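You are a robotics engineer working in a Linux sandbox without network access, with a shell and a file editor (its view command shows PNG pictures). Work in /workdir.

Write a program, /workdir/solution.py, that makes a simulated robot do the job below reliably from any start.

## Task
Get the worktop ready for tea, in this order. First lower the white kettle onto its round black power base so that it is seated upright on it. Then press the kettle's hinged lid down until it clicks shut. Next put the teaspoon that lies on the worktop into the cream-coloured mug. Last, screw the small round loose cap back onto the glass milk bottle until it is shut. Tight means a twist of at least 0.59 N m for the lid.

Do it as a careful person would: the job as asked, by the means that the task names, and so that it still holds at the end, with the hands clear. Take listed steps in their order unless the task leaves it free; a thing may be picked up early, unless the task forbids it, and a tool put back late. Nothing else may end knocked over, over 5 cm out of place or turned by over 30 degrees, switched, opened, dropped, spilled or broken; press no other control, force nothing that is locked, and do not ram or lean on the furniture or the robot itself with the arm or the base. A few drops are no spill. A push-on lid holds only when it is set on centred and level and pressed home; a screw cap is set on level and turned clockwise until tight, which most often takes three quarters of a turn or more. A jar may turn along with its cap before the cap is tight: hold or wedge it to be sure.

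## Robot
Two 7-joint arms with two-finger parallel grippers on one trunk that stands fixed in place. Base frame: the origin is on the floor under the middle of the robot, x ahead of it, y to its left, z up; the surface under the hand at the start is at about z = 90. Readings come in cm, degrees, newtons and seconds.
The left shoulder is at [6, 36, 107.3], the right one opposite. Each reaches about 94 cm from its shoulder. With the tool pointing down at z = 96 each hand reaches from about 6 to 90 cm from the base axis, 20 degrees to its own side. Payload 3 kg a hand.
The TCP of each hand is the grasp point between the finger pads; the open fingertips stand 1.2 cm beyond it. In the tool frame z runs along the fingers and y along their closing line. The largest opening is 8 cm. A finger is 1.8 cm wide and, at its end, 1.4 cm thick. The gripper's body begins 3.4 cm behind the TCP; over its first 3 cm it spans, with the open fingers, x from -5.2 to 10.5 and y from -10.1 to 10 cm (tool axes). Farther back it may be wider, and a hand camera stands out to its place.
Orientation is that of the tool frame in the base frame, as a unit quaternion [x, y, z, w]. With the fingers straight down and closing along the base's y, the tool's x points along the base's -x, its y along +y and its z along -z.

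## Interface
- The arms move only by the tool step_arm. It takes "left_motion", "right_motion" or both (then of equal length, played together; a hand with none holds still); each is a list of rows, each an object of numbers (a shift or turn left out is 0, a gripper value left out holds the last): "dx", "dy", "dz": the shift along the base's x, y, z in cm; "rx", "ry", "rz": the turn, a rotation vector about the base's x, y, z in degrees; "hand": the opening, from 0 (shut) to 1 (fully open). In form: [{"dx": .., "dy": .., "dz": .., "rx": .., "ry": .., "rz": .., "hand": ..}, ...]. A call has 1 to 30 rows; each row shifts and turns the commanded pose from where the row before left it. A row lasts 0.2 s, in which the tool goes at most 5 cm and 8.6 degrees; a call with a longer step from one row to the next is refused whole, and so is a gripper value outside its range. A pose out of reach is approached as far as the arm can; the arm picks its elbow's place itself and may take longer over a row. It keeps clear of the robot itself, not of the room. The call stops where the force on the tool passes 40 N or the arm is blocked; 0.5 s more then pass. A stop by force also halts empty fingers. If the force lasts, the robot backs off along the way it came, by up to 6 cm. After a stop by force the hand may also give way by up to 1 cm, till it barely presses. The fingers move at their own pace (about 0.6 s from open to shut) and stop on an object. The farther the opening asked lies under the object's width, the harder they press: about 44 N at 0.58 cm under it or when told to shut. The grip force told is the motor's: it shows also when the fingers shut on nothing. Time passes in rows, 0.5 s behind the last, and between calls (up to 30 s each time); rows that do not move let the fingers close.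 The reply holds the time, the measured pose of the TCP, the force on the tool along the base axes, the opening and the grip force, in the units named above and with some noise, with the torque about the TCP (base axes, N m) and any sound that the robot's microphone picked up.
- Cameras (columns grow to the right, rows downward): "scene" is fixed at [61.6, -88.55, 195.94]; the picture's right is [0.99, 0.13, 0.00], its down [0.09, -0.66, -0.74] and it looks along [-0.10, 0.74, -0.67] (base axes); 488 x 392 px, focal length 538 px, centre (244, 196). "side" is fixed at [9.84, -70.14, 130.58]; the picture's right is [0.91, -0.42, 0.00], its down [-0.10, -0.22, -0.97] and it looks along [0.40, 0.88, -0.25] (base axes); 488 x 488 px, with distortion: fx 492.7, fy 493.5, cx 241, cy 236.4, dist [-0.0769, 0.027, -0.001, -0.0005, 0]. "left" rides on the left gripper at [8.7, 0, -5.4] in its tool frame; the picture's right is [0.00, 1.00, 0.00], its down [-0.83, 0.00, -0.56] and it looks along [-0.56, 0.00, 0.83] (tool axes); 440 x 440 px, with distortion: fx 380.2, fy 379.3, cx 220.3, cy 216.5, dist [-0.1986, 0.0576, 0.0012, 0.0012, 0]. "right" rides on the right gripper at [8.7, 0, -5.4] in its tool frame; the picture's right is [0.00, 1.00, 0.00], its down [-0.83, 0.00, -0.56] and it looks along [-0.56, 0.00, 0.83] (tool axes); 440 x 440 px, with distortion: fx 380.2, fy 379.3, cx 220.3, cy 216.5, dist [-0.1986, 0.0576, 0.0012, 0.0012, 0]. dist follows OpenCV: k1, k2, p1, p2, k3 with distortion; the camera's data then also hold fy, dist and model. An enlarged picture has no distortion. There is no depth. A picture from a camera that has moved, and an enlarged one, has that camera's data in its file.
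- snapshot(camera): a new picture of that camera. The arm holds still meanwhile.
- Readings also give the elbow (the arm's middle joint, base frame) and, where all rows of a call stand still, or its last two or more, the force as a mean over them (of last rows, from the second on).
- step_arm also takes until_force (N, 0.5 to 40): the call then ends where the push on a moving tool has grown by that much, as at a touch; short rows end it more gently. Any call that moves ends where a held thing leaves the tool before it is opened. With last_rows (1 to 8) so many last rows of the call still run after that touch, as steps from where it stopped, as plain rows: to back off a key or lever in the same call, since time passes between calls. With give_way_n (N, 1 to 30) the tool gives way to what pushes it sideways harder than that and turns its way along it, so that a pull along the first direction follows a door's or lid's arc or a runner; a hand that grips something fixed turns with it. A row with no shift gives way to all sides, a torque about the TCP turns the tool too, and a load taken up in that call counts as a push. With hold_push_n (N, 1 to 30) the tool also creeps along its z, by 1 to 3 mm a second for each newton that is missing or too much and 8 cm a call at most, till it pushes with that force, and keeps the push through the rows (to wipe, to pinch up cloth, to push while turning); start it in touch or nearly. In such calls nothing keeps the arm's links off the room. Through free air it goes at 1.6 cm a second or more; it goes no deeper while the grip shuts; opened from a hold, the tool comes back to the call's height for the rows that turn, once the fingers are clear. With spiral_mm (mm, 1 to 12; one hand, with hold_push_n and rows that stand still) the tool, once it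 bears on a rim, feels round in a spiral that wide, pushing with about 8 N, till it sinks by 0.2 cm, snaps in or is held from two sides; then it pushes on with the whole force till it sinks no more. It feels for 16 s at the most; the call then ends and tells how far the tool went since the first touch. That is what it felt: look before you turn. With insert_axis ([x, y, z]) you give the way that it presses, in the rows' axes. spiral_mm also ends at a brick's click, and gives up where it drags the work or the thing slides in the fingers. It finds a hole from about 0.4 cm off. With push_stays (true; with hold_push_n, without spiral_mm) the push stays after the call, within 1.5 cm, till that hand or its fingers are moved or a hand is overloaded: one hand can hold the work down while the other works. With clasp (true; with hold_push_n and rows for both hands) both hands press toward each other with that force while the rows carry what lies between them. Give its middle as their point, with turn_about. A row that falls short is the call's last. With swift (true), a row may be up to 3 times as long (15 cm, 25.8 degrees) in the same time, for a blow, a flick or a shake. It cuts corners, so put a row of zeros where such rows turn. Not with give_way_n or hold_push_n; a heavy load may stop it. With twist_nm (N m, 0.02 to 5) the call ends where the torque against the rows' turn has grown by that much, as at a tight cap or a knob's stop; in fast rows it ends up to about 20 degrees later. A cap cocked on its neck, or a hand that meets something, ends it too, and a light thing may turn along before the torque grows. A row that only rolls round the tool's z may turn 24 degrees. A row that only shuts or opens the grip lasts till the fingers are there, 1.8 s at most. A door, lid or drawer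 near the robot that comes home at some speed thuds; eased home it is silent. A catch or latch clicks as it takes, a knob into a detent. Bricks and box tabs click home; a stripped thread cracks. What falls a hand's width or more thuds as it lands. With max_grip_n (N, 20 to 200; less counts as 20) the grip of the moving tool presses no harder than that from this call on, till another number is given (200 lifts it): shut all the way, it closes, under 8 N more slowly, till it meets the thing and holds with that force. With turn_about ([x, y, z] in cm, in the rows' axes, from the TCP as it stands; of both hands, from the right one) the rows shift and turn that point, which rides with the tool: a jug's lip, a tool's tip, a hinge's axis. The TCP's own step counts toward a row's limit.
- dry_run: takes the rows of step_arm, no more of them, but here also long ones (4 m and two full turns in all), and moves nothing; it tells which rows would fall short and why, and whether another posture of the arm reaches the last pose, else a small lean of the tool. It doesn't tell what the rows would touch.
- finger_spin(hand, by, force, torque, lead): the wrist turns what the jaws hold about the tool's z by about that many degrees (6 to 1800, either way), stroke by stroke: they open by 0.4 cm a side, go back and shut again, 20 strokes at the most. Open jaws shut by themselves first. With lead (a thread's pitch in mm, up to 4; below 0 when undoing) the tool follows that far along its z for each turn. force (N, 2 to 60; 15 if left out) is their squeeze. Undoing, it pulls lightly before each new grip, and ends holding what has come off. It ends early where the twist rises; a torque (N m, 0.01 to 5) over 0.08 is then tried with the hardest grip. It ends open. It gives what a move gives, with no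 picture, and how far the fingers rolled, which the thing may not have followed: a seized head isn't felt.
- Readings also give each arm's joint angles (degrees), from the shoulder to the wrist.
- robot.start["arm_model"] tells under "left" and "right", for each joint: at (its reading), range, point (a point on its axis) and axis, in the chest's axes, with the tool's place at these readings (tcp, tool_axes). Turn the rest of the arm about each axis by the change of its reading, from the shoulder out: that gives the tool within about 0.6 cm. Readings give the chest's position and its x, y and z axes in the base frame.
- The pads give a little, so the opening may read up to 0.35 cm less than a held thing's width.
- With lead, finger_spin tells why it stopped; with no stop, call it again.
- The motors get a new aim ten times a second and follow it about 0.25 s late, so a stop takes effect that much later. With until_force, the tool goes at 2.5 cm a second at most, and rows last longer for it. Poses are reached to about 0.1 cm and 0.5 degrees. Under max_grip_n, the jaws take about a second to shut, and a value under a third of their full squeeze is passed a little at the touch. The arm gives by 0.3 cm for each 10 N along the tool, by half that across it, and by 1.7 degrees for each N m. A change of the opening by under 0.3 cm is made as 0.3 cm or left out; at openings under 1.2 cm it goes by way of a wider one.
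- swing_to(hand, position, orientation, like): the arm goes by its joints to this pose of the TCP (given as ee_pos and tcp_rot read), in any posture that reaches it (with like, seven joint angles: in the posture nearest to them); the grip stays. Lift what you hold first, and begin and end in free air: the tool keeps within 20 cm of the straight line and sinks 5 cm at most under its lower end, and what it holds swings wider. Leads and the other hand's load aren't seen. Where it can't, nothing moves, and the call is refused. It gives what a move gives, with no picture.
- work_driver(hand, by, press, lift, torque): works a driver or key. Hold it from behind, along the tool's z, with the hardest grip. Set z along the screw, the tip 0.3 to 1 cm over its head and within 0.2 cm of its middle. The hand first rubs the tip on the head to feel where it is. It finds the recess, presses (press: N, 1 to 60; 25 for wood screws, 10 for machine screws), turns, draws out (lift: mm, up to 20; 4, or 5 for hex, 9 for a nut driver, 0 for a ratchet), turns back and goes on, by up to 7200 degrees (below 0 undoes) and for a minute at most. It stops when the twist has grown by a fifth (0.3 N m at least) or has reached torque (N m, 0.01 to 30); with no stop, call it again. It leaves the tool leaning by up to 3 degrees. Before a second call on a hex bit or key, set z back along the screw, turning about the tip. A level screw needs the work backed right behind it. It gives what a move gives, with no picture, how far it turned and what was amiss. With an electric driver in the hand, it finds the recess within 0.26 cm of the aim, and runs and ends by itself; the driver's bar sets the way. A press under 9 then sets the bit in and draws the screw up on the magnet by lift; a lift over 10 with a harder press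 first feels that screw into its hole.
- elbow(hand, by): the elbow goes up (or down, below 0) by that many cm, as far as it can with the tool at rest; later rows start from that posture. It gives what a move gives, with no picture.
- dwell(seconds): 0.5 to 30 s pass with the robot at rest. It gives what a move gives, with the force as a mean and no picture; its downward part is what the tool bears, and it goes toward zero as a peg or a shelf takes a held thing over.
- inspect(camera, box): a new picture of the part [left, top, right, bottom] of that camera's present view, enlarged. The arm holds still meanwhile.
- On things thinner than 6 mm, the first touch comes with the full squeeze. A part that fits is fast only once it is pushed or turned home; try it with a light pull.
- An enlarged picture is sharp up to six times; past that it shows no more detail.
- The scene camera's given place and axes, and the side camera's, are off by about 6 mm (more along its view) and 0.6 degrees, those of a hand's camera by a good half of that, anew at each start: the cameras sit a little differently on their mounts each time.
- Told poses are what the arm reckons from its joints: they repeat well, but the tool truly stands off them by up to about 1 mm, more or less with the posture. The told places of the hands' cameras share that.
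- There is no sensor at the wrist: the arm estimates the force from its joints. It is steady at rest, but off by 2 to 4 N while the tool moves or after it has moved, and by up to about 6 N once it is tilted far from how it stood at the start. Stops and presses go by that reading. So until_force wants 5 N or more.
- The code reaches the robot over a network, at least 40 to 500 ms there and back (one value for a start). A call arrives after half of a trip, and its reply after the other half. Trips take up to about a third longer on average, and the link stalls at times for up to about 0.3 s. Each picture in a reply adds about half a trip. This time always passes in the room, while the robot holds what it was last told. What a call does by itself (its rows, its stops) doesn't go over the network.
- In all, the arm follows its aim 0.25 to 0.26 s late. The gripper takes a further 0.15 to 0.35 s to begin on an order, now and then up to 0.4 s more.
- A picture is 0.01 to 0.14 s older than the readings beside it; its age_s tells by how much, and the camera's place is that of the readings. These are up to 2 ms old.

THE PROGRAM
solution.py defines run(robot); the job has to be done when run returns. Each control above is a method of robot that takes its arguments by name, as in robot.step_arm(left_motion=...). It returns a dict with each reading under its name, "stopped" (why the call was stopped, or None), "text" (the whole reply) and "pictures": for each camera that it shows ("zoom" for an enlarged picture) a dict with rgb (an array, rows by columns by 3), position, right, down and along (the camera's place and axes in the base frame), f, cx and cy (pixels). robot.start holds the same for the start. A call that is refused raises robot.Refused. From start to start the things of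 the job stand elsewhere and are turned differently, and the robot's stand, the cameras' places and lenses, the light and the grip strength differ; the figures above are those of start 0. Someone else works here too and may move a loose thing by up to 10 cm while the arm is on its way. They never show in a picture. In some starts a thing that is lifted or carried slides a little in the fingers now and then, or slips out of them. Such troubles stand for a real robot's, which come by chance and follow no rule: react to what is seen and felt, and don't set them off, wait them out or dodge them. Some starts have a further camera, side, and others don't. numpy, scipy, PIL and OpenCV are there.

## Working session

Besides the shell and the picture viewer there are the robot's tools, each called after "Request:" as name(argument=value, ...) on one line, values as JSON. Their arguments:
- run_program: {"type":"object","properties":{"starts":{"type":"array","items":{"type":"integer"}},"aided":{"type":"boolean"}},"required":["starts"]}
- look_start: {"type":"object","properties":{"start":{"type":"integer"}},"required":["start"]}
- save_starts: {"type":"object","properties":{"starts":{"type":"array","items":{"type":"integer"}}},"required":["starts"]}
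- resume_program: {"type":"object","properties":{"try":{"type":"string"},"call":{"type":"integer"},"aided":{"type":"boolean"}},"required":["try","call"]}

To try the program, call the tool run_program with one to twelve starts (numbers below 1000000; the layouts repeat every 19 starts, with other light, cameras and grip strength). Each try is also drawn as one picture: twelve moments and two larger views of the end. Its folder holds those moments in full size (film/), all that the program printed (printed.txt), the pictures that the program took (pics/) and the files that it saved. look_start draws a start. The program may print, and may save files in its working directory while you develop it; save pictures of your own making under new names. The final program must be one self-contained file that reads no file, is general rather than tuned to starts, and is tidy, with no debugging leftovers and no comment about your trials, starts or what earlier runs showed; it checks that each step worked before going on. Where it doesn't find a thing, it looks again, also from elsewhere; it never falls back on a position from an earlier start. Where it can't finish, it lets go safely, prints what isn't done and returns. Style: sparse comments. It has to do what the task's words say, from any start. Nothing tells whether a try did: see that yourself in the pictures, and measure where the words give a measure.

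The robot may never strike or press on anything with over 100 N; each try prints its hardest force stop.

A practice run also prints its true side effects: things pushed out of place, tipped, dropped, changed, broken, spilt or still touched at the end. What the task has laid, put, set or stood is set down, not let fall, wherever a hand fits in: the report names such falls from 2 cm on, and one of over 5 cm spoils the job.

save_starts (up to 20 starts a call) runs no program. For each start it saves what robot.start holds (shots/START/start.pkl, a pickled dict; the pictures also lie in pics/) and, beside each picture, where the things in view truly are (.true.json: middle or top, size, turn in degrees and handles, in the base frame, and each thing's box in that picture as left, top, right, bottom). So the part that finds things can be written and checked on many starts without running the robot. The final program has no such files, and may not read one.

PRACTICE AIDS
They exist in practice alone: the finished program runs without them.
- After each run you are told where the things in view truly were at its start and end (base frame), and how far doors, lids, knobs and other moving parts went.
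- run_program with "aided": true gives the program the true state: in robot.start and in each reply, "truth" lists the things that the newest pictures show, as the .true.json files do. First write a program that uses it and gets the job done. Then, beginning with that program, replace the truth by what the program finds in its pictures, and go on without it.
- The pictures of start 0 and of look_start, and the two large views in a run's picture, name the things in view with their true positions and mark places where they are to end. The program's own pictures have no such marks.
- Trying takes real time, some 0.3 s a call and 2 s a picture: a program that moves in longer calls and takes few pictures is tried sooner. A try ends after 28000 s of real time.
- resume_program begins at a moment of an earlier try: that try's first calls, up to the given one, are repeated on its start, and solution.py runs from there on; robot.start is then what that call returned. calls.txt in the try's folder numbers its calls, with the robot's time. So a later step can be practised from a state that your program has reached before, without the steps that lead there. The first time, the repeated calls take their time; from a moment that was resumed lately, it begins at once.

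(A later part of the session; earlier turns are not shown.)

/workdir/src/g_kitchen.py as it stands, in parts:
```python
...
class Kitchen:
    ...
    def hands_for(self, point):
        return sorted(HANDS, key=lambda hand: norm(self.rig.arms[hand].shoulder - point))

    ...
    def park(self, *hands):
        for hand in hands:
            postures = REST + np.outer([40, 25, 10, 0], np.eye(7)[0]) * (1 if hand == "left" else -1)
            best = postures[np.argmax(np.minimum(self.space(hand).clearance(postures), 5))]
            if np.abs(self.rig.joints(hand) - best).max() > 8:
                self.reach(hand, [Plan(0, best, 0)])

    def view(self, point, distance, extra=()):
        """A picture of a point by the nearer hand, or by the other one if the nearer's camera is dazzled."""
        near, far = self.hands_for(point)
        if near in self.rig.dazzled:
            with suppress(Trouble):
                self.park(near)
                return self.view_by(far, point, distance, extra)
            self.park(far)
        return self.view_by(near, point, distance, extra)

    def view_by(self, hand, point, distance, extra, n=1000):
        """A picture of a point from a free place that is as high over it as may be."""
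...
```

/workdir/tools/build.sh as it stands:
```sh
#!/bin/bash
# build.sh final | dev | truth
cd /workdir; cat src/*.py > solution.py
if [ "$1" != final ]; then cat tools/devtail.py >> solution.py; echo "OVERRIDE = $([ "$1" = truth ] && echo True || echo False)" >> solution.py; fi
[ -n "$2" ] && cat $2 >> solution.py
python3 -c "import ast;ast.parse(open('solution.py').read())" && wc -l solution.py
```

```bash
cd /workdir && cat src/i_job.py
```

```text
# ---------------------------------------------------------------- the job

SEAT, CAP_REST, CAP_HOLD, TIGHT = 1.7, 18.4, 1.35, 0.59
SPOON_OPENING, SPOON_WIDTHS = 3.0, (0.08, 1.4)
CAP_OPENING, CAP_WIDTHS = 5.6, (4.0, 4.6)
MUG_ROOM = Solid(cylinders=[*KINDS["mug"].solid.cylinders, (0, 0, 4.8, 0, 6)], balls=KINDS["mug"].solid.balls)
CAPPING_ROOM = Solid(cylinders=[*KINDS["bottle"].solid.cylinders,
                                (0, 0, 5, 18.5, 23), (0, 0, 12, 22.5, 34), (0, 0, 8, 34, 60)])
Capping = namedtuple("Capping", "holder grasp plan move score")


class Upturned(Trouble):
    """The cap lies on its back."""


def spoon_grips(along, lean, skew=0, roll=180):
    """Tool poses in the spoon's frame, with the fingertips just over the worktop."""
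    height = 0.1 + 1.2 * np.cos(np.radians(lean)) + 0.9 * np.abs(np.sin(np.radians(lean)))
    return tool_pose(xyz(along, 0, height), skew, lean, roll)


class Tea(Porter):
    """The steps of the job; each may be begun anew after trouble."""
    cord_is_taut = False
    cap_turned = None  # by how much, once it has been set on the bottle

    # ------------------------------------------------------------ kettle

    def entries(self, n):
        """Offsets from the base's middle at which the kettle can come down clear of a cord that crosses it."""
        if "cord" not in self.at:
            return np.zeros((n, 3))
        offsets = draw(2.5, 12, (3000, 1)) * heading(draw(0, 360, 3000))
        cord = level(self.kinds["cord"].solid.balls)
        return np.resize(offsets[spacing(offsets, cord).min(1) > 9.3], (n, 3))

    def seatings(self, hand, stands, n=3000):
        """Ways of carrying the kettle onto its base; stands(yaws) gives where it starts for each final yaw."""
        seat, grasp = place(self.at["base"]) + SEAT * UP, by_handle(1500)
        ends = upright(seat, yaw_of(self.room) + 180 + draw(-110, 110, 1500))[:, None]
        tools = (ends @ grasp.poses[:, None])[:, 0]
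        plans = self.space(hand, "kettle", opening=grasp.opening).sift(
            chain(backed(tools, 8), (tools, 2)), Task(self.kinds["kettle"].solid, ends))
        if not plans:
            raise Trouble("the kettle's base is out of reach")
        index = RNG.choice([plan.index for plan in plans], n)
        yaws = yaw_of(ends[index, 0])
        starts = stands(yaws)
        swing, entries = either_way(yaws - yaw_of(starts)), self.entries(n)
        track, merit = self.tracks("kettle", starts, seat, swing, entries), -0.004 * np.abs(swing) - norm(entries)
        return self.carries(hand, "kettle", grasp._replace(poses=grasp.poses[index]), track, merit)

    def turnings(self, hand, n=1500):
        """Ways of turning the kettle on the worktop so that it can then be carried by its handle."""
        kettle = self.at["kettle"]

        def free(poses):
            return (self.room_around("kettle", poses) > 2.5) & (self.inset(poses) > 9)

        def stands(yaws):
            shifts = level(RNG.normal(0, 7, (4, len(yaws), 3)))
            poses = upright(place(kettle) + shifts, yaws + RNG.normal(0, 50, len(yaws)))
            return poses[np.argmax([free(row) for row in poses], 0), np.arange(len(yaws))]

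        onward = list(itertools.islice((plan for plan in self.seatings(hand, stands) if free(plan.track[0])), 30))
        if not onward:
            return []
        goals = np.resize([plan.track[0] for plan in onward], (n, 4, 4))
        swing = either_way(yaw_of(goals) - yaw_of(kettle))
        track = self.tracks("kettle", kettle, place(goals), swing)
        merit = np.resize([plan.score for plan in onward], n) - 0.008 * np.abs(swing)
        return (self.carries(hand, "kettle", by_handle(n), track, merit)
                or self.carries(hand, "kettle", by_rim(n), track, merit))

    def feel_for_seat(self, load, entry, seat):
        """Lowers the kettle onto its base; where it bears early, it makes sure that the rim beside is higher still."""
        rig, hand = self.rig, load.hand

        def probe(pose):
            rig.move(hand, np.array([lifted(load.pose(), 1.2), lifted(pose, 2.0)]) @ load.held, 0.5, ease=1)
            return self.set_down(hand, "kettle", pose @ load.held)

        height = self.set_down(hand, "kettle", entry @ load.held)
        if "cord" in self.at:
            sweep = np.array([entry, shifted(seat, 0.6 * unit(place(seat) - place(entry)))])
            rig.move(hand, lifted(sweep, height + 0.4) @ load.held, 0.3)
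            load.take(lifted(seat, height + 0.4)[None])
            height = self.set_down(hand, "kettle", seat @ load.held)
        if 0.15 < height < ASKEW and not self.cord_is_taut:
            if probe(shifted(seat, 3 * unit(level(rig.arms[hand].shoulder - place(seat))))) < height + 0.18:
                raise Trouble("the base's recess is not to be felt")
            height = probe(seat)
        if not -0.8 < height < ASKEW + 0.6 * self.cord_is_taut:
            raise Trouble("the kettle does not meet its base")
        rig.move(hand, lifted(rig.pose(hand), -0.15))

    def locate_base(self):
        """Finds the base anew. A cord over one side is noted, to be swept off; one right across it has no slack."""
        self.locate("base")
        cord = level(cord_over(self.sights["base"][-1], self.at["base"], self.room) - place(self.at["base"]))
        ends = max(itertools.combinations(cord, 2), key=lambda pair: norm(pair[0] - pair[1]), default=None)
        self.cord_is_taut = len(cord) > 20 and bool(norm(np.mean(ends, 0)) < 2.8)
        if len(cord) > 2 and not self.cord_is_taut:
            solid = Solid(balls=[(x, y, z, 0.6) for x, y, _ in cord for z in (3, 4.7)])
            self.kinds["cord"] = Kind(solid, outline=None, keys=(), marks=(), turns=False)
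            self.note("cord", frame(place(self.at["base"])))

    def locate_kettle(self):
        if self.rig.clicks:
            self.kinds["kettle"] = kettle_kind(0)
        self.locate("kettle")

    def seat_kettle(self):
        self.at.pop("cord", None)
        self.survey()
        self.locate_kettle()
        if "base" not in self.stowed:
            self.locate_base()
        hand = self.hands_for(place(self.at["base"]))[0]
        plans = self.seatings(hand, lambda _: self.at["kettle"])
        if not plans:
            self.carry(hand, "kettle", self.turnings(hand))
            self.locate_kettle()
            plans = self.seatings(hand, lambda _: self.at["kettle"])
        self.carry(hand, "kettle", plans, self.feel_for_seat)
        self.at.pop("cord", None)
        self.stowed |= {"kettle", "base"}
        self.locate_kettle()
        if norm(level(place(self.at["kettle"]) - place(self.at["base"]))) > (3 if self.cord_is_taut else 1.5):
            raise Trouble("the kettle is not seated on its base")

    # ------------------------------------------------------------ lid

    def finger_ways(self, hand, tips, spread, lid_angle, merit=0.0):
        """Paths that take the shut fingers' tips through rows of points in the kettle's frame; with their plans."""
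        n = len(tips)
        axes = tool_pose((0, 0, 0), 180 + draw(-spread, spread, n), draw(15, 78, n), draw(0, 360, n))[:, None, :3, :3]
        paths = self.at["kettle"] @ backed(frame(tips, axes), 1.0)
        task = Task(kettle_kind(lid_angle).solid, self.at["kettle"])
        return paths, self.space(hand, "kettle", opening=0).sift(paths, task, merit, 1200, thrift=0.02)

    def lid_pushes(self, hand):
        return self.finger_ways(hand, np.tile(polyline([(13, 0, 28.6), (4, 0, 28.6)], 3), (800, 1, 1)), 100, 55)

    def lid_presses(self, hand, n=1500):
        """Presses on the knob or, where that is out of reach, on the lid beside it."""
        spots = xyz(draw(-3, 2.5, n), RNG.choice([-3.6, 3.6], n), 20.4)
        spots[::3] = apply(lid_frame(0), KNOB)
        return self.finger_ways(hand, spots[:, None] + xyz(0, 0, [5, 2.5, 0]), 180, 0, spots[:, 2] - 0.3 * spots[:, 0])

    def shut_lid(self):
        rig, hand, shut = self.rig, self.hands_for(place(self.at["kettle"]))[0], kettle_kind(0)
        rig.grip(hand, 0)
        if self.kinds["kettle"] is KINDS["kettle"]:
            paths, plans = self.lid_pushes(hand)
            path = paths[self.reach(hand, plans).index]
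            rig.glide(hand, path, 0.5, until_force=7)
            rig.move(hand, path[0])
            if marked([self.look_at("kettle", 24)], shut.marks, self.at["kettle"], self.room) < 0.5:
                raise Trouble("the kettle's lid is still up")
            self.kinds["kettle"] = shut
        paths, plans = self.lid_presses(hand)
        path = paths[self.reach(hand, plans).index]
        pressed = rig.glide(hand, lifted(path[-1], -1), 0.3, until_force=7 if rig.clicks else 20)
        rig.move(hand, path[0])
        if not pressed:
            raise Trouble("the kettle's lid is not to be felt")

    # ------------------------------------------------------------ spoon

    def spoon_picks(self, hand, spoons, grips, merit=0.0):
        paths = chain(lifted(spoons @ grips, 11), (spoons @ grips, 3))
        task = Task(KINDS["spoon"].solid, spoons[..., None, :, :])
        return self.space(hand, "spoon", opening=SPOON_OPENING).sift(paths, task, merit)

    def spoon_drops(self, hand, held, posture=None, n=200):
        """Paths that stand the spoon in the mug, bowl first, and then leave it; with their plans."""
        azimuth = draw(0, 360, n)
        tips = frame(place(self.at["mug"]) + 1.2 * heading(azimuth) + 0.6 * UP,
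                     turn(UP, azimuth) @ turn(LEFT, draw(70, 82, n)))
        tools = tips @ frame(-SPOON_TIP) @ held
        paths = chain(lifted(tools, 12), (tools, 4), (lifted(backed(tools, 4), 5), 2))
        space = self.space(hand, "spoon", "mug", opening=SPOON_OPENING, posture=posture)
        return paths, space.sift(paths, Task(MUG_ROOM, self.at["mug"]), thrift=0.015)

    def plan_spoon(self, n=600):
        """The hand, its grasp and its plans for picking the spoon up so that it can go into the mug."""
        along, lean = draw(-5, -3, n), draw(0, 45, n)
        grasp = Grasp(spoon_grips(along, lean), SPOON_OPENING, SPOON_WIDTHS)
        merit, options = -0.03 * np.abs(lean - 25) - 0.4 * np.abs(along + 3.6), []
        self.park(*HANDS)
        for hand in HANDS:
            for pick in self.spoon_picks(hand, self.at["spoon"], grasp.poses, merit)[:40:4]:
                drops = self.spoon_drops(hand, grasp.poses[pick.index], pick.posture)[1]
                options += [(pick.score + drop.score, hand, pick) for drop in drops[:1]]
        options.sort(key=lambda option: (option[1] in self.rig.dazzled, -option[0]))
        return options and (options[0][1], grasp, [pick for _, hand, pick in options if hand == options[0][1]])

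    def free_spoon(self, n=3000):
        """Lays a hemmed-in spoon where it can be gripped well."""
        spots, along, skew = self.open_spots("spoon"), draw(-6, 2, n), draw(-45, 45, n)
        plans = [plan for hand in HANDS for plan in self.spoon_picks(hand, spots, spoon_grips(-3.6, 25))[:30]]
        grasp = Grasp(spoon_grips(along, draw(-55, 55, n), skew, RNG.choice([0, 180], n)), SPOON_OPENING, SPOON_WIDTHS)
        self.shift("spoon", grasp, -0.04 * np.abs(skew) - 0.1 * np.abs(along), spots[[plan.index for plan in plans]])

    def see_spoon(self, hand, held):
        """The tool's pose in the frame of the spoon that it holds, or None if the spoon's bowl does not show."""
        rig = self.rig
        held, score = spoon_in_hand(rig.snapshot(hand), rig.pose(hand), held, rig.opening(hand) < 0.35)
        return held if score > 0.17 else None

    def aim_spoon(self, hand, grasp, held):
        """Brings the spoon over the mug; gives the path that takes it in, and how it sits in the fingers."""
        for _ in range(4):
            paths, plans = self.spoon_drops(hand, held)
            path = paths[self.bring(hand, "spoon", held, plans).index]
            self.check_hold(hand, "spoon", grasp)
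            planned, held = apply(path[4] @ inv(held), SPOON_TIP), self.see_spoon(hand, held)
            if held is None:
                break
            miss = planned - apply(path[4] @ inv(held), SPOON_TIP)
            if norm(miss) < 0.9:
                return shifted(path, miss), held
        raise Trouble("the spoon does not sit well in the fingers")

    def insert_spoon(self):
        rig = self.rig
        self.locate("spoon")
        choice = self.plan_spoon()
        if not choice:
            self.free_spoon()
            choice = self.plan_spoon()
        if not choice:
            raise Trouble("there is no way to get the spoon into the mug")
        hand, grasp, picks = choice
        with self.holding(hand, "spoon", grasp, picks) as held:
            path, held = self.aim_spoon(hand, grasp, held)
            rig.move(hand, np.array([path[0], lifted(path[4], 1.5)]), 1.0, until_force=6)
            if self.see_spoon(hand, held) is not None:
                raise Trouble("the spoon's bowl still shows, so it is not in the mug")
            if self.set_down(hand, "spoon", path[4]) < -0.9:
                raise Trouble("the mug's bottom is not to be felt")
            rig.grip(hand, SPOON_OPENING)
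            rig.move(hand, path[5:], 1.0, ease=2)

    def put_spoon(self):
        self.at.pop("spoon", None)
        self.survey()
        self.locate("mug")
        if "spoon" in self.at:
            self.kinds["mug"] = KINDS["mug"]
            self.insert_spoon()
        self.kinds["mug"] = mug_kind(True)
        signs = (spoon_in_mug(self.look_at("mug", distance), self.at["mug"]) - 0.2 for distance in (24, 20, 28))
        if not any(total > 0.18 for total in itertools.accumulate(signs)):
            raise Trouble("the spoon is not in the mug")
        self.stowed.add("spoon")

    # ------------------------------------------------------------ bottle

    def body_grips(self, hand, stands, merit):
        """Tool poses at which a hand holds the bottle's body at each of the stands, with their plans."""
        n = len(stands)
        tools = backed(tool_pose(place(lifted(stands, draw(5, 7.5, n))), draw(0, 360, n), draw(82, 91, n), 180), 0.6)
        space, task = self.space(hand, "bottle", opening=8), Task(CAPPING_ROOM, stands[:, None])
        return tools, space.sift(chain(backed(tools, 9), (tools, 3)), task, merit, 1500)

    def cap_picks(self, hand, stand, **setting):
        grasp = Grasp(tool_pose(CAP_HOLD * UP, np.arange(0, 360, 10.0)), 6.5, CAP_WIDTHS)
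        tools = self.at["cap"] @ grasp.poses
        bottle = (stand, KINDS["bottle"].solid)
        space = self.space(hand, "cap", "bottle", opening=grasp.opening, extra=[bottle], **setting)
        return grasp, space.sift(chain(lifted(tools, 10), (tools, 3)), self.task("cap"), thrift=0.015)

    def twists(self, hand, stand, need=0.25, **setting):
        """Sweeps by which a hand can turn the cap clockwise after it has come down on the bottle, with their plans."""
        sweeps, rolls = (grid.ravel() for grid in np.meshgrid([310, 260, 160], np.arange(0, 360, 10.0)))
        heights = CAP_REST + CAP_HOLD + np.r_[5, 2.5, np.zeros(17)]
        turned = np.outer(sweeps, np.r_[0, 0, np.linspace(0, 1, 17)])
        paths = tool_pose(place(stand) + heights[:, None] * UP, rolls[:, None] - turned)
        space = self.space(hand, "bottle", "cap", opening=CAP_OPENING, **setting)
        return sweeps, space.sift(paths, merit=0.01 * sweeps, need=need, thrift=0.01)

    def bottle_moves(self, goal, leeway=0.0, n=500):
        """The hand and its plans for carrying the bottle to a point, or within some leeway of it."""
        misses = draw(0, leeway, n)
        goals = goal + misses[:, None] * heading(draw(0, 360, n))
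        for hand in self.hands_for((place(self.at["bottle"]) + goal) / 2):
            track = self.tracks("bottle", self.at["bottle"], goals, np.zeros(n))
            plans = self.carries(hand, "bottle", by_neck(n), track, -misses)
            if plans:
                break
        return hand, plans

    def cappings(self, n=1200):
        """Ways to cap the bottle: the hand that holds it, its grasp and plan, and how the bottle gets there."""
        bottle = self.at["bottle"]
        stands = upright(apply(self.room, xyz(draw(6 - DEPTH, -44, n), draw(-100, -20, n), 0)), yaw_of(bottle))
        stands = np.concatenate([stands[self.room_around("bottle", stands) > 3], np.tile(bottle, (80, 1, 1))])
        if "cap" in self.at:
            stands = stands[norm(place(stands) - place(self.at["cap"])) > 13]
        way, options = norm(place(stands) - place(bottle)), []
        for holder in HANDS:
            merit = 3.0 * (way < 0.1) - 0.03 * way + 12 * (holder in self.rig.dazzled)
            tools, plans = self.body_grips(holder, stands, merit)
            best = {plan.index: plan for plan in plans[::-1]}
            options += [(holder, plan, tools[plan.index]) for plan in best.values()]
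        for holder, plan, tool in sorted(options, key=lambda option: -option[1].score)[:60]:
            stand, capper = stands[plan.index], partner(holder)
            beside = self.rig.arms[holder].solve(tool[None], plan.posture[None])[0][0]
            picks = twists = self.twists(capper, stand, 0.55, beside=beside)[1]
            if twists and "cap" in self.at:
                picks = self.cap_picks(capper, stand, beside=beside, posture=twists[0].posture)[1]
            move = self.bottle_moves(place(stand)) if picks and way[plan.index] > 0.1 else None
            if picks and (not move or move[1]):
                score = plan.score + twists[0].score + picks[0].score + (move[1][0].score if move else 5)
                yield Capping(holder, Grasp(inv(stand) @ tool, 8, (6.5, 7.6)), plan, move, score)

    def screw(self, hand, sweep):
        """Turns the cap in strokes until the wrist feels it tight; tells the greatest twist that it took."""
        rig, twists = self.rig, []

        def strain(readings):
            return max(readings) - min(np.median(twists[:8]), 0.2) if readings else 0.0

        for _ in range(6):
            turned = strained = 0
            while turned < sweep and strained < 40 and strain(twists) < TIGHT + 0.25:
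                easy = strain(twists[-3:]) < 0.3
                step = min(15 if easy else 5, sweep - turned)
                rig.roll(hand, -step, 5 if easy else 2.5, **({"hold_push_n": 6} if easy else {}))
                turned, strained = turned + step, strained + step * (not easy)
                twists.append(rig.twist(hand))
            if self.cap_turned + turned < 160:
                rig.roll(hand, turned, 5)
                raise Trouble("the cap sits cocked on the neck")
            self.cap_turned += turned
            if strain(twists) > TIGHT + 0.15:
                break
            tool = rig.pose(hand)
            if easy and not rig.glide(hand, lifted(tool, 0.8), 0.1, until_force=8):
                raise Trouble("the cap comes off at a light pull")
            rig.grip(hand, CAP_OPENING)
            rig.move(hand, lifted(tool, -0.1))
            rig.roll(hand, turned, 8)
            rig.grip(hand, 0)
            self.check_hold(hand, "cap", Grasp(None, CAP_OPENING, CAP_WIDTHS))
        return strain(twists)

    def cap_is_held(self, picture, cap):
        """Whether a picture shows the cap level at its pose in the fingers, or a little lower."""
        return max(likeness([picture], KINDS["cap"], lifted(cap, -sunk), []) for sunk in np.arange(0, 0.9, 0.1)) > 0.18

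    def seat_cap(self, hand, tool):
        """Lowers the cap onto the bottle, feels round if it bears on the rim, and grips it anew if it hangs low."""
        rig = self.rig
        rig.move(hand, np.array([lifted(tool, 4), lifted(tool, 2)]), 1.0, until_force=6)
        height = self.set_down(hand, "cap", tool)
        if not -0.6 < height < 1.3:
            raise Trouble("the cap does not meet the bottle's mouth")
        if height > 0.15 and "sank" not in str(rig.rows(hand, [{}] * 3, hold_push_n=6, spiral_mm=7)["stopped"]):
            raise Trouble("the cap does not settle on the bottle's mouth")
        here = rig.pose(hand)
        if place(here)[2] > place(tool)[2] + 0.2:
            rig.grip(hand, 5.0)
            rig.move(hand, lifted(here, place(tool)[2] - place(here)[2]), 0.3, until_force=6)
            rig.grip(hand, 0)

    def screw_cap_on(self, hand):
        """Picks the cap up, sets it on the bottle and screws it down; tells the twist that it took."""
        rig, plans = self.rig, self.twists(hand, self.at["bottle"])[1]
        if not plans:
            raise Trouble("there is no way to turn the cap")
        grasp, plans = self.cap_picks(hand, self.at["bottle"], posture=plans[0].posture)
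        with self.holding(hand, "cap", grasp, plans) as held:
            picture = rig.snapshot(hand)
            cap = fit([picture], KINDS["cap"], rig.pose(hand) @ inv(held), [])
            if cap_streaks(picture, cap) > 0.105:
                raise Upturned("the cap lies upside down")
            held = inv(cap) @ rig.pose(hand)
            sweeps, plans = self.twists(hand, self.at["bottle"])
            sweep = sweeps[self.bring(hand, "cap", held, plans).index]
            picture, cap = rig.snapshot(hand), rig.pose(hand) @ inv(held)
            if not (self.has_hold(hand, grasp) and self.cap_is_held(picture, cap)):
                raise Trouble("the cap does not sit well in the fingers")
            tool = shifted(rig.pose(hand), place(self.confirm("bottle", picture)) + CAP_REST * UP - place(cap))
            self.cap_turned = 0
            self.seat_cap(hand, tool)
            twist = self.screw(hand, sweep)
            rig.grip(hand, CAP_OPENING)
            self.rise(hand)
        return twist

    def tighten_cap(self, hand):
        """Screws down a cap that is already on the bottle; tells the twist that it took."""
        self.rig.grip(hand, CAP_OPENING)
        sweeps, plans = self.twists(hand, self.at["bottle"])
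        sweep = sweeps[self.reach(hand, plans).index]
        grasp = Grasp(inv(self.at["bottle"]) @ lifted(self.rig.pose(hand), -5.8), CAP_OPENING, CAP_WIDTHS)
        with self.gripping(hand, "bottle", grasp):
            return self.screw(hand, sweep)

    def takings(self, hand, tool, beside=None):
        """Tool poses at which a hand can take the cap out of the other's fingers, from across; with their plans."""
        tools = tool @ frame((2 * CAP_HOLD - 1.2) * UP, turn(AHEAD, 180) @ turn(UP, [-90, 90]))
        space = self.space(hand, opening=CAP_OPENING, beside=beside)
        return tools, space.sift(chain(backed(tools, 10), (backed(tools, 5), 2)), tries=100, need=1)

    def offers(self, hand, n=1500):
        """Plans for holding the cap out to the other hand, low over the worktop."""
        spots = apply(self.room, xyz(draw(10 - DEPTH, -35, n), draw(-80, -20, n), draw(14, 34, n)))
        tools = tool_pose(spots, draw(0, 360, n), draw(55, 125, n), draw(0, 360, n))
        plans = self.space(hand).sift(chain(tools, (backed(tools, 8), 2)), merit=-0.1 * spots[:, 2], tries=n, need=2)
        return list(itertools.islice(
            (plan for plan in plans if self.takings(partner(hand), tools[plan.index], plan.posture)[1]), 5))

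    def turn_cap_over(self, giver):
        """Passes the cap to the other hand, which lays it down the other way up."""
        rig, taker, spots = self.rig, partner(giver), self.open_spots("cap")
        self.park(*HANDS)
        grasp, picks = self.cap_picks(giver, self.at["bottle"])
        ends = spots @ grasp.poses[0]
        lays = self.space(taker, "cap", opening=grasp.opening).sift(
            chain(lifted(ends, 10), (ends, 3)), Task(KINDS["cap"].solid, spots[:, None]))
        if not lays:
            raise Trouble("there is no place to lay the cap")
        with self.holding(giver, "cap", grasp, picks) as held:
            self.bring(giver, "cap", held, self.offers(giver))
            self.check_hold(giver, "cap", grasp)
            rig.grip(taker, CAP_OPENING)
            tools, plans = self.takings(taker, rig.pose(giver))
            tool = tools[self.reach(taker, plans).index]
            if not rig.glide(taker, tool, 0.5, until_force=8):
                rig.grip(taker, 0)
            yielder = giver if self.has_hold(taker, grasp) else taker
            rig.grip(yielder, CAP_OPENING)
            rig.glide(yielder, backed(rig.pose(yielder), 8))
            self.check_hold(taker, "cap", grasp)
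        self.park(giver)
        lay = self.bring(taker, "cap", grasp.poses[0], lays)
        rig.glide(taker, lifted(ends[lay.index], 1), until_force=8)
        self.set_down(taker, "cap", ends[lay.index])
        rig.grip(taker, grasp.opening)
        self.rise(taker)
        self.note("cap", spots[lay.index])

    def free_cap(self, n=3000):
        lean = draw(0, 45, n)
        grips = tool_pose(place(spoon_grips(0, lean)), draw(0, 360, n), lean, RNG.choice([0, 180], n))
        self.shift("cap", Grasp(grips, CAP_OPENING, CAP_WIDTHS), -0.02 * lean, self.open_spots("cap"))

    def cap_bottle(self):
        rig = self.rig
        self.survey()
        if "cap" in self.at or self.cap_turned is None:
            self.cap_turned = None
            self.locate("cap")
        self.locate("bottle")
        self.park(*HANDS)
        cappings = list(itertools.islice(self.cappings(), 8))
        if not cappings:
            if "cap" in self.at:
                self.free_cap()
            raise Trouble("there is no place where the bottle can be capped")
        holder, grasp, plan, move, _ = max(cappings, key=lambda capping: capping.score)
        if move:
            self.carry(move[0], "bottle", move[1])
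            self.park(partner(holder))
        rig.grip(holder, grasp.opening)
        self.reach(holder, [plan])
        try:
            with self.gripping(holder, "bottle", grasp):
                twist = (self.screw_cap_on if "cap" in self.at else self.tighten_cap)(partner(holder))
        except Upturned:
            self.turn_cap_over(partner(holder))
            raise
        self.kinds["bottle"] = bottle_kind(True)
        self.stowed.add("cap")
        if twist < TIGHT + 0.05:
            raise Trouble("the cap is not tight")

    def return_bottle(self):
        """Puts the bottle back where it was taken from, if it had to be moved."""
        if "bottle" in self.origins:
            self.survey()
            self.locate("bottle")
            home = place(self.origins["bottle"])
            if norm(place(self.at["bottle"]) - home) > 3:
                self.park(*HANDS)
                hand, plans = self.bottle_moves(home, 2.5)
                self.carry(hand, "bottle", plans)
                self.locate("bottle")
            if norm(place(self.at["bottle"]) - home) > 3.5:
                raise Trouble("the bottle is not back in its place")

    def stand_clear(self):
        self.park(*HANDS)


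def achieved(step, attempts=10):
    for _ in range(attempts):
        try:
            step()
            return True
        except Trouble as trouble:
            print(f"{step.__name__}: {trouble}")
    return False


def run(robot):
    tea = Tea(Rig(robot))
    job = {"seat the kettle on its base": tea.seat_kettle, "shut the kettle's lid": tea.shut_lid,
           "put the teaspoon into the mug": tea.put_spoon, "screw the cap onto the bottle": tea.cap_bottle}
    tidying = {"put the bottle back": tea.return_bottle, "take the hands clear": tea.stand_clear}
    undone = list(itertools.dropwhile(lambda words: achieved(job[words]), job))
    undone += [words for words, step in tidying.items() if not achieved(step)]
    undone += ["get the cord out from under the kettle"] * tea.cord_is_taut
    print("Not done: " + "; ".join(undone) if undone else "All done.")
```

```bash
cd /workdir && cp -r src old/src_062 && python3 - <<'E'
p='src/g_kitchen.py'
s=open(p).read()
old='''        near, far = self.hands_for(point)
        if near in self.rig.dazzled:
            with suppress(Trouble):
                self.park(near)
                return self.view_by(far, point, distance, extra)
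            self.park(far)
        return self.view_by(near, point, distance, extra)
'''
new='''        (near, far), picture = self.hands_for(point), None
        if near in self.rig.dazzled:
            with suppress(Trouble):
                self.park(near)
                picture = self.view_by(far, point, distance, extra)
            self.park(far)
        return picture or self.view_by(near, point, distance, extra)
'''
assert old in s
open(p,'w').write(s.replace(old,new))
E
grep -n "class Picture" -A32 src/d_picture.py; tools/build.sh final; awk 'length>120' solution.py; cp solution.py old/final_063.py; tail -20 solution.py; cat src/h_carry.py
```

```text
43:class Picture:
44-    """A picture with its camera's pose; its tones are log brightness, redness, blueness and roughness."""
45-
46-    def __init__(self, data, pose):
47-        self.pose, self.eye, self.washed_out = pose, place(pose), is_washed_out(data)
48-        self.focal = np.array([data["f"], data.get("fy", data["f"])])
49-        self.centre = np.array([data["cx"], data["cy"]])
50-        self.lens = data.get("dist", [0.0] * 5)
51-        red, green, blue = np.log(np.moveaxis(data["rgb"], -1, 0).astype(np.float32) + 12)
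52-        tones = np.stack([(red + 2 * green + blue) / 4, red - green, blue - (red + green) / 2], -1)
53-        energy = tensor(tones, 1.0)[..., ::2].sum(-1)
54-        self.tones = np.dstack([tones, blur(energy / (energy + 0.016 ** 2), 1.0)])
55-        self.usable = np.pad(np.ones(np.array(red.shape) - 6, np.float32), 3)
56-        self.tensors = {}
57-
58-    def pixels(self, points):
59-        local = (points - self.eye) @ self.pose[:3, :3]
60-        depth = np.maximum(local[..., 2], 0.01)
61-        x, y = local[..., 0] / depth, local[..., 1] / depth
62-        k1, k2, p1, p2, k3 = self.lens
63-        r2 = np.minimum(x * x + y * y, 1.5)
64-        gain = 1 + r2 * (k1 + r2 * (k2 + r2 * k3))
65-        bent = np.stack([x * gain + 2 * p1 * x * y + p2 * (r2 + 2 * x * x),
66-                         y * gain + 2 * p2 * x * y + p1 * (r2 + 2 * y * y)], -1)
67-        return np.clip(bent * self.focal + self.centre, -999, 1999)
68-
69-    def scale(self, point):
70-        """Pixels to a centimetre at a point."""
71-        return self.focal[0] / norm(point - self.eye)
72-
73-    def blank(self, corners):
74-        cv2.fillConvexPoly(self.usable, cv2.convexHull(self.pixels(corners).astype(np.int32)), 0)
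75-
2014 solution.py

def achieved(step, attempts=10):
    for _ in range(attempts):
        try:
            step()
            return True
        except Trouble as trouble:
            print(f"{step.__name__}: {trouble}")
    return False


def run(robot):
    tea = Tea(Rig(robot))
    job = {"seat the kettle on its base": tea.seat_kettle, "shut the kettle's lid": tea.shut_lid,
           "put the teaspoon into the mug": tea.put_spoon, "screw the cap onto the bottle": tea.cap_bottle}
    tidying = {"put the bottle back": tea.return_bottle, "take the hands clear": tea.stand_clear}
    undone = list(itertools.dropwhile(lambda words: achieved(job[words]), job))
    undone += [words for words, step in tidying.items() if not achieved(step)]
    undone += ["get the cord out from under the kettle"] * tea.cord_is_taut
    print("Not done: " + "; ".join(undone) if undone else "All done.")


# ---------------------------------------------------------------- picking up and carrying

# Tool poses in the thing's frame, the opening to come with, the range of widths that mean a hold,
# and whether the hand's camera has the thing in full view.
Grasp = namedtuple("Grasp", "poses opening widths watched", defaults=[False])
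Carry = namedtuple("Carry", "grasp track posture score")
LIFTS, ASKEW = (1.3, 3.7, 7.8, 11.0), 0.9
WEIGHTS = {"kettle": 10.8, "bottle": 4.0}


def by_handle(n):
    """Over and under the straight top of the handle, short of the bend that would make the kettle nod."""
    skew = RNG.choice([-1, 1], n) * draw(52, 75, n)
    bar = frame(xyz(9.6 - 0.9 / np.sin(np.radians(np.abs(skew))), 0, 17.98), turn(LEFT, -1))
    poses = bar @ backed(tool_pose((0, 0, 0), 180 + skew, 90, RNG.choice([-90, 90], n)), 0.3)
    return Grasp(poses, 4.6, (1.9, 3.1), True)


def by_rim(n):
    side = RNG.choice([-1, 1], n)
    poses = tool_pose(xyz(0, 6.05 * side, 17.9), 0, draw(-5, 30, n), RNG.choice([0, 180], n))
    return Grasp(frame(place(poses), turn(AHEAD, 5 * side) @ poses[:, :3, :3]), 4.0, (0.1, 1.0))


def by_neck(n):
    return Grasp(tool_pose((0, 0, 16), draw(0, 360, n), draw(35, 75, n), RNG.choice([0, 180], n)), 7.0, (3.2, 4.9))


def either_way(swing):
    """Turns of nearly a half circle may go the other way round."""
    swing = wrap(swing)
    return swing - 360 * np.sign(swing) * (np.abs(swing) > draw(110, 250, len(swing)))


def rebased(track, start):
    """The track, bent a little so that it begins at the pose start."""
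    part = np.r_[1, np.linspace(1, 0, len(track) - 3), 0, 0]
    return upright(place(track) + np.outer(part, place(start) - place(track[0])),
                   yaw_of(track) + part * wrap(yaw_of(start) - yaw_of(track[0])))


class Load:
    """A standing thing that a hand has just gripped. If its kind is given, the hand's camera keeps watch on it."""

    def __init__(self, rig, hand, name, pose, kind=None):
        self.rig, self.hand, self.name, self.width = rig, hand, name, rig.opening(hand)
        self.imprint = kind and Imprint(rig.snapshot(hand), kind, pose)
        self.held = self.first = inv(pose) @ rig.pose(hand)

    def pose(self):
        return self.rig.pose(self.hand) @ inv(self.held)

    def upright_at(self, height):
        return upright(level(place(self.pose()), height), yaw_of(self.pose()))

    def is_fast(self):
        """Allows for what the thing has slipped in the fingers; tells whether that is little."""
        if self.imprint:
            pose, share = self.imprint.follow(self.rig.snapshot(self.hand), self.pose(), place(self.held))
            if share < 0.55:
                return False
            if norm(place(pose) - place(self.pose())) > 0.4:
                self.held = inv(pose) @ self.rig.pose(self.hand)
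        slid, swivelled = norm(place(self.held) - place(self.first)), norm(turn_between(self.first, self.held))
        return abs(self.rig.opening(self.hand) - self.width) < 0.14 and slid < 1.0 and swivelled < 8

    def take(self, poses):
        """Takes the thing through the poses and to the last one, even if it slips; tells whether it is still fast."""
        self.rig.move(self.hand, poses @ self.held, 1.5, 5.0, ease=2)
        fast = self.is_fast()
        if norm(place(self.pose()) - place(poses[-1])) > 0.4:
            self.rig.move(self.hand, poses[-1] @ self.held, 0.5, 2.0)
        return fast


class Porter(Kitchen):
    """Takes hold of things, and carries the upright ones low over the worktop."""

    def __init__(self, rig):
        super().__init__(rig)
        self.origins = {}

    def room_around(self, name, poses):
        """The gap that a thing at each of the poses would have to all else."""
        shell, others = self.kinds[name].solid.shell, self.fixed(name)
        return in_parts(lambda part: (distance_to(others, apply(part, shell[:, :3])) - shell[:, 3]).min(-1),
                        500, poses.reshape(-1, 4, 4)).reshape(poses.shape[:-2])

    def tracks(self, name, start, goal, swing, entry=0.0):
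        """Ways for a thing: up, over on a curve while it turns by swing, down at the entry's offset, to the goal."""
        n, part = len(swing), np.linspace(0, 1, 12)
        a, b, c = (np.broadcast_to(point, (n, 3))[:, None] for point in (place(start), goal + entry, goal))
        arch = 4 * part * (1 - part)
        bow = arch * (RNG.normal(0, 0.18, (n, 1)) + RNG.normal(0, 0.15, (n, 1)) * (1 - 2 * part))
        way = level(a + part[:, None] * (b - a) + bow[..., None] * np.cross(UP, b - a), TOP)
        lead = RNG.normal(0, 15 + 0.15 * np.abs(swing)) * self.kinds[name].turns
        yaws = yaw_of(start)[..., None] + swing[:, None] * part + lead[:, None] * arch
        shell = self.kinds[name].solid.shell
        foot = shell[shell[:, 2] < 3]
        points, lifts = apply(upright(way, yaws), foot[:, :3]), np.full(yaws.shape, LIFTS[0])
        need = np.minimum(0.9, self.room_around(name, start) - 0.1)[..., None]
        for tried, higher in zip([0, *LIFTS[1:]], LIFTS[1:]):
            gaps = distance_to(self.placed(name), points + tried * UP) - foot[:, 3]
            lifts[ndimage.binary_dilation(gaps.min(-1) < need, [[1, 1, 1]])] = higher
        way[..., 2] += np.maximum(lifts, RNG.choice(LIFTS, (n, 1), p=[0.55, 0.15, 0.15, 0.15]))
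        return upright(np.concatenate([a, way, b, c], 1), np.pad(yaws, ((0, 0), (1, 2)), "edge"))

    def carries(self, hand, name, grasp, track, merit=0.0):
        """Ranks the ways of carrying a thing, one for each pair of a grasp pose and a track."""
        held = track @ grasp.poses[:, None]
        paths = np.concatenate([chain(backed(held[:, 0], 9), (held[:, 0], 3))[:, :-1], held,
                                blend(held[:, -1], backed(held[:, -1], 8), 3)], 1)
        poses, solid = np.pad(track, ((0, 0), (3, 3), (0, 0), (0, 0)), "edge"), self.kinds[name].solid
        space = self.space(hand, name, opening=grasp.opening)
        index = space.passable(paths, Task(solid, poses))[:1500]
        gap = self.room_around(name, track[index, 1:-2])
        inset = self.inset(track[index])
        fine = ((gap.min(1) > np.minimum(0.8, gap[:, [0, -1]].min(1).clip(0.1) - 0.3))
                & (inset.min(1) > np.minimum(5, inset[:, [0, -1]].min(1) - 0.5)))
        index, gap = index[fine], gap[fine]
        merit = (np.broadcast_to(merit, len(track))[index] + 0.3 * np.minimum(gap, 3).mean(1)
                 + np.minimum(gap.min(1), 1.5) - 2.0 * (place(track)[index, 1:-2, 2].mean(1) - TOP))
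        return [Carry(grasp._replace(poses=grasp.poses[index[k]]), track[index[k]], posture, score)
                for k, posture, score in space.sift(paths[index], Task(solid, poses[index]), merit, tries=1500)]

    def has_hold(self, hand, grasp):
        return grasp.widths[0] <= self.rig.opening(hand) <= grasp.widths[1]

    def check_hold(self, hand, name, grasp):
        if not self.has_hold(hand, grasp):
            raise Trouble(f"the {hand} hand does not hold the {name}")

    def set_down(self, hand, name, tool):
        """Lowers the hand at the tool pose until it bears; tells how far above that pose this was."""
        self.rig.glide(hand, lifted(tool, -1.0), 0.2, until_force=max(5.0, WEIGHTS.get(name, 0) + 2.5))
        return place(self.rig.pose(hand))[2] - place(tool)[2]

    def touch_down(self, hand, name, tool):
        """Leaves the open fingers' tips just over what a flat thing lies on."""
        self.set_down(hand, name, tool)
        self.rig.move(hand, lifted(self.rig.pose(hand), 0.12))

    def stand(self, load, pose):
        """Sets a load down; one that hangs askew is left to right itself between loosened fingers."""
        rig, hand, tool = self.rig, load.hand, pose @ load.held
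        if self.set_down(hand, load.name, tool) > ASKEW:
            rig.grip(hand, rig.opening(hand) + 0.8)
            rig.glide(hand, tool, 0.2, until_force=12)
        else:
            rig.glide(hand, lifted(rig.pose(hand), np.clip(place(tool)[2] - place(rig.pose(hand))[2], -0.5, -0.1)), 0.1)

    @contextmanager
    def gripping(self, hand, name, grasp):
        """Closes in on a standing thing, looking as it goes, and grips it; in the end lets go and backs away."""
        rig, waiting, depth = self.rig, self.rig.pose(hand), None
        try:
            for distances in ([6, 4], [2, 0]):
                tool = self.confirm(name, rig.snapshot(hand)) @ grasp.poses
                rig.move(hand, np.array([backed(tool, distance) for distance in distances]), until_force=8)
            depth = 8
            if place(tool)[2] < TOP + 3:
                self.touch_down(hand, name, tool)
            rig.grip(hand, 0)
            self.check_hold(hand, name, grasp)
            yield
        finally:
            rig.grip(hand, grasp.opening)
            rig.glide(hand, backed(rig.pose(hand), depth) if depth else waiting, 1.5, ease=3)

    def carry(self, hand, name, plans, land=None):
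        """Carries a thing in short legs; if it slips or is held up, it is stood on the last free spot of its way."""
        if not plans:
            raise Trouble(f"there is no way to carry the {name}")
        self.rig.grip(hand, plans[0].grasp.opening)
        grasp, track, *_ = self.reach(hand, plans)
        with self.gripping(hand, name, grasp):
            track = rebased(track, self.at[name])
            self.origins.setdefault(name, track[0])
            load = Load(self.rig, hand, name, track[0], self.kinds[name] if grasp.watched else None)
            way, retreat = np.concatenate([track[1:2], resample(track[1:-2], 1.8, 8)]), [track[1], track[0]]
            try:
                for leg in np.split(way, range(1, len(way), 3)):
                    fast, end = load.take(leg), leg[-1]
                    retreat = [end, lifted(end, -LIFTS[0])] if place(end)[2] < TOP + 1.4 else [end, *retreat]
                    if not fast:
                        raise Trouble(f"the {name} slid in the fingers")
                if land:
                    land(load, *track[-2:])
                else:
                    self.stand(load, track[-1])
                self.note(name, load.upright_at(place(track[-1])[2]))
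            except Trouble:
                with suppress(Trouble):
                    for pose in retreat[:-1]:
                        self.check_hold(hand, name, grasp)
                        load.take(pose[None])
                self.note(name, load.upright_at(place(retreat[-1])[2]))
                if self.has_hold(hand, grasp):
                    self.stand(load, self.at[name])
                raise

    def open_spots(self, name, n=2000):
        """Poses not far from a flat thing's own, at which it would lie free."""
        poses = self.at[name] @ upright(level(RNG.normal(0, 12, (n, 3))), RNG.normal(0, 80, n))
        return poses[(self.room_around(name, poses) > 4) & (self.inset(poses) > 10)]

    def shift(self, name, grasp, merit, goals, n=2000):
        """Carries a hemmed-in flat thing to one of the goals, by any of the grasp's poses that has room."""
        start, tools = self.at[name], self.at[name] @ grasp.poses
        for hand in self.hands_for(place(start)):
            space = self.space(hand, name, opening=grasp.opening)
            picks = space.sift(chain(backed(tools, 9), (tools, 3)), self.task(name), merit)
            index = [pick.index for pick in picks if self.inset(tools[pick.index]) > 1]
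            if index and len(goals):
                index, ends = np.resize(index, n), goals[RNG.integers(len(goals), size=n)]
                track = self.tracks(name, start, place(ends), wrap(yaw_of(ends) - yaw_of(start)))
                plans = self.carries(hand, name, grasp._replace(poses=grasp.poses[index]), track, merit[index])
                if plans:
                    self.carry(hand, name, plans)
                    return self.locate(name)
        raise Trouble(f"there is no way to take the {name}")

    def rise(self, hand):
        """Takes the hand straight up to the height at which it last waited; tells whether it got there."""
        tool = self.rig.pose(hand)
        return not self.rig.glide(hand, lifted(tool, max(0.1, self.waited[hand] - place(tool)[2])), 1.0, until_force=8)

    def bring(self, hand, name, held, plans):
        """Takes a small thing to a plan's posture, not over the basin or off the worktop; gives that plan."""
        if not self.rise(hand):
            raise Trouble(f"the {name} does not come free")
        shell = self.kinds[name].solid.shell
        pits = [(self.room, BRINK)] + [(pose, OVER_BASIN) for other, pose in self.at.items() if other == "basin"]
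        return self.reach(hand, plans, self.space(hand).laden(np.c_[apply(inv(held), shell[:, :3]), shell[:, 3]], pits))

    @contextmanager
    def holding(self, hand, name, grasp, plans):
        """Grips a small flat thing and gives the tool's pose in its frame; after trouble it is laid down again."""
        rig = self.rig
        rig.grip(hand, grasp.opening)
        plan = self.reach(hand, plans)
        pose, held = self.confirm(name, rig.snapshot(hand)), grasp.poses[plan.index]
        tool = pose @ held
        try:
            rig.move(hand, np.array([lifted(tool, 7), lifted(tool, 0.8)]), until_force=8)
            self.touch_down(hand, name, tool)
            rig.grip(hand, 0)
            self.check_hold(hand, name, grasp)
            del self.at[name]
            yield inv(pose) @ rig.pose(hand)
        except Trouble:
            if self.has_hold(hand, grasp):
                with suppress(Trouble):
                    self.bring(hand, name, held, [plan])
                    self.note(name, pose)
                here = rig.pose(hand)
                rig.glide(hand, lifted(here, place(tool)[2] - 0.5 - place(here)[2]), 0.3, until_force=5)
            rig.grip(hand, grasp.opening)
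            self.rise(hand)
            raise
```

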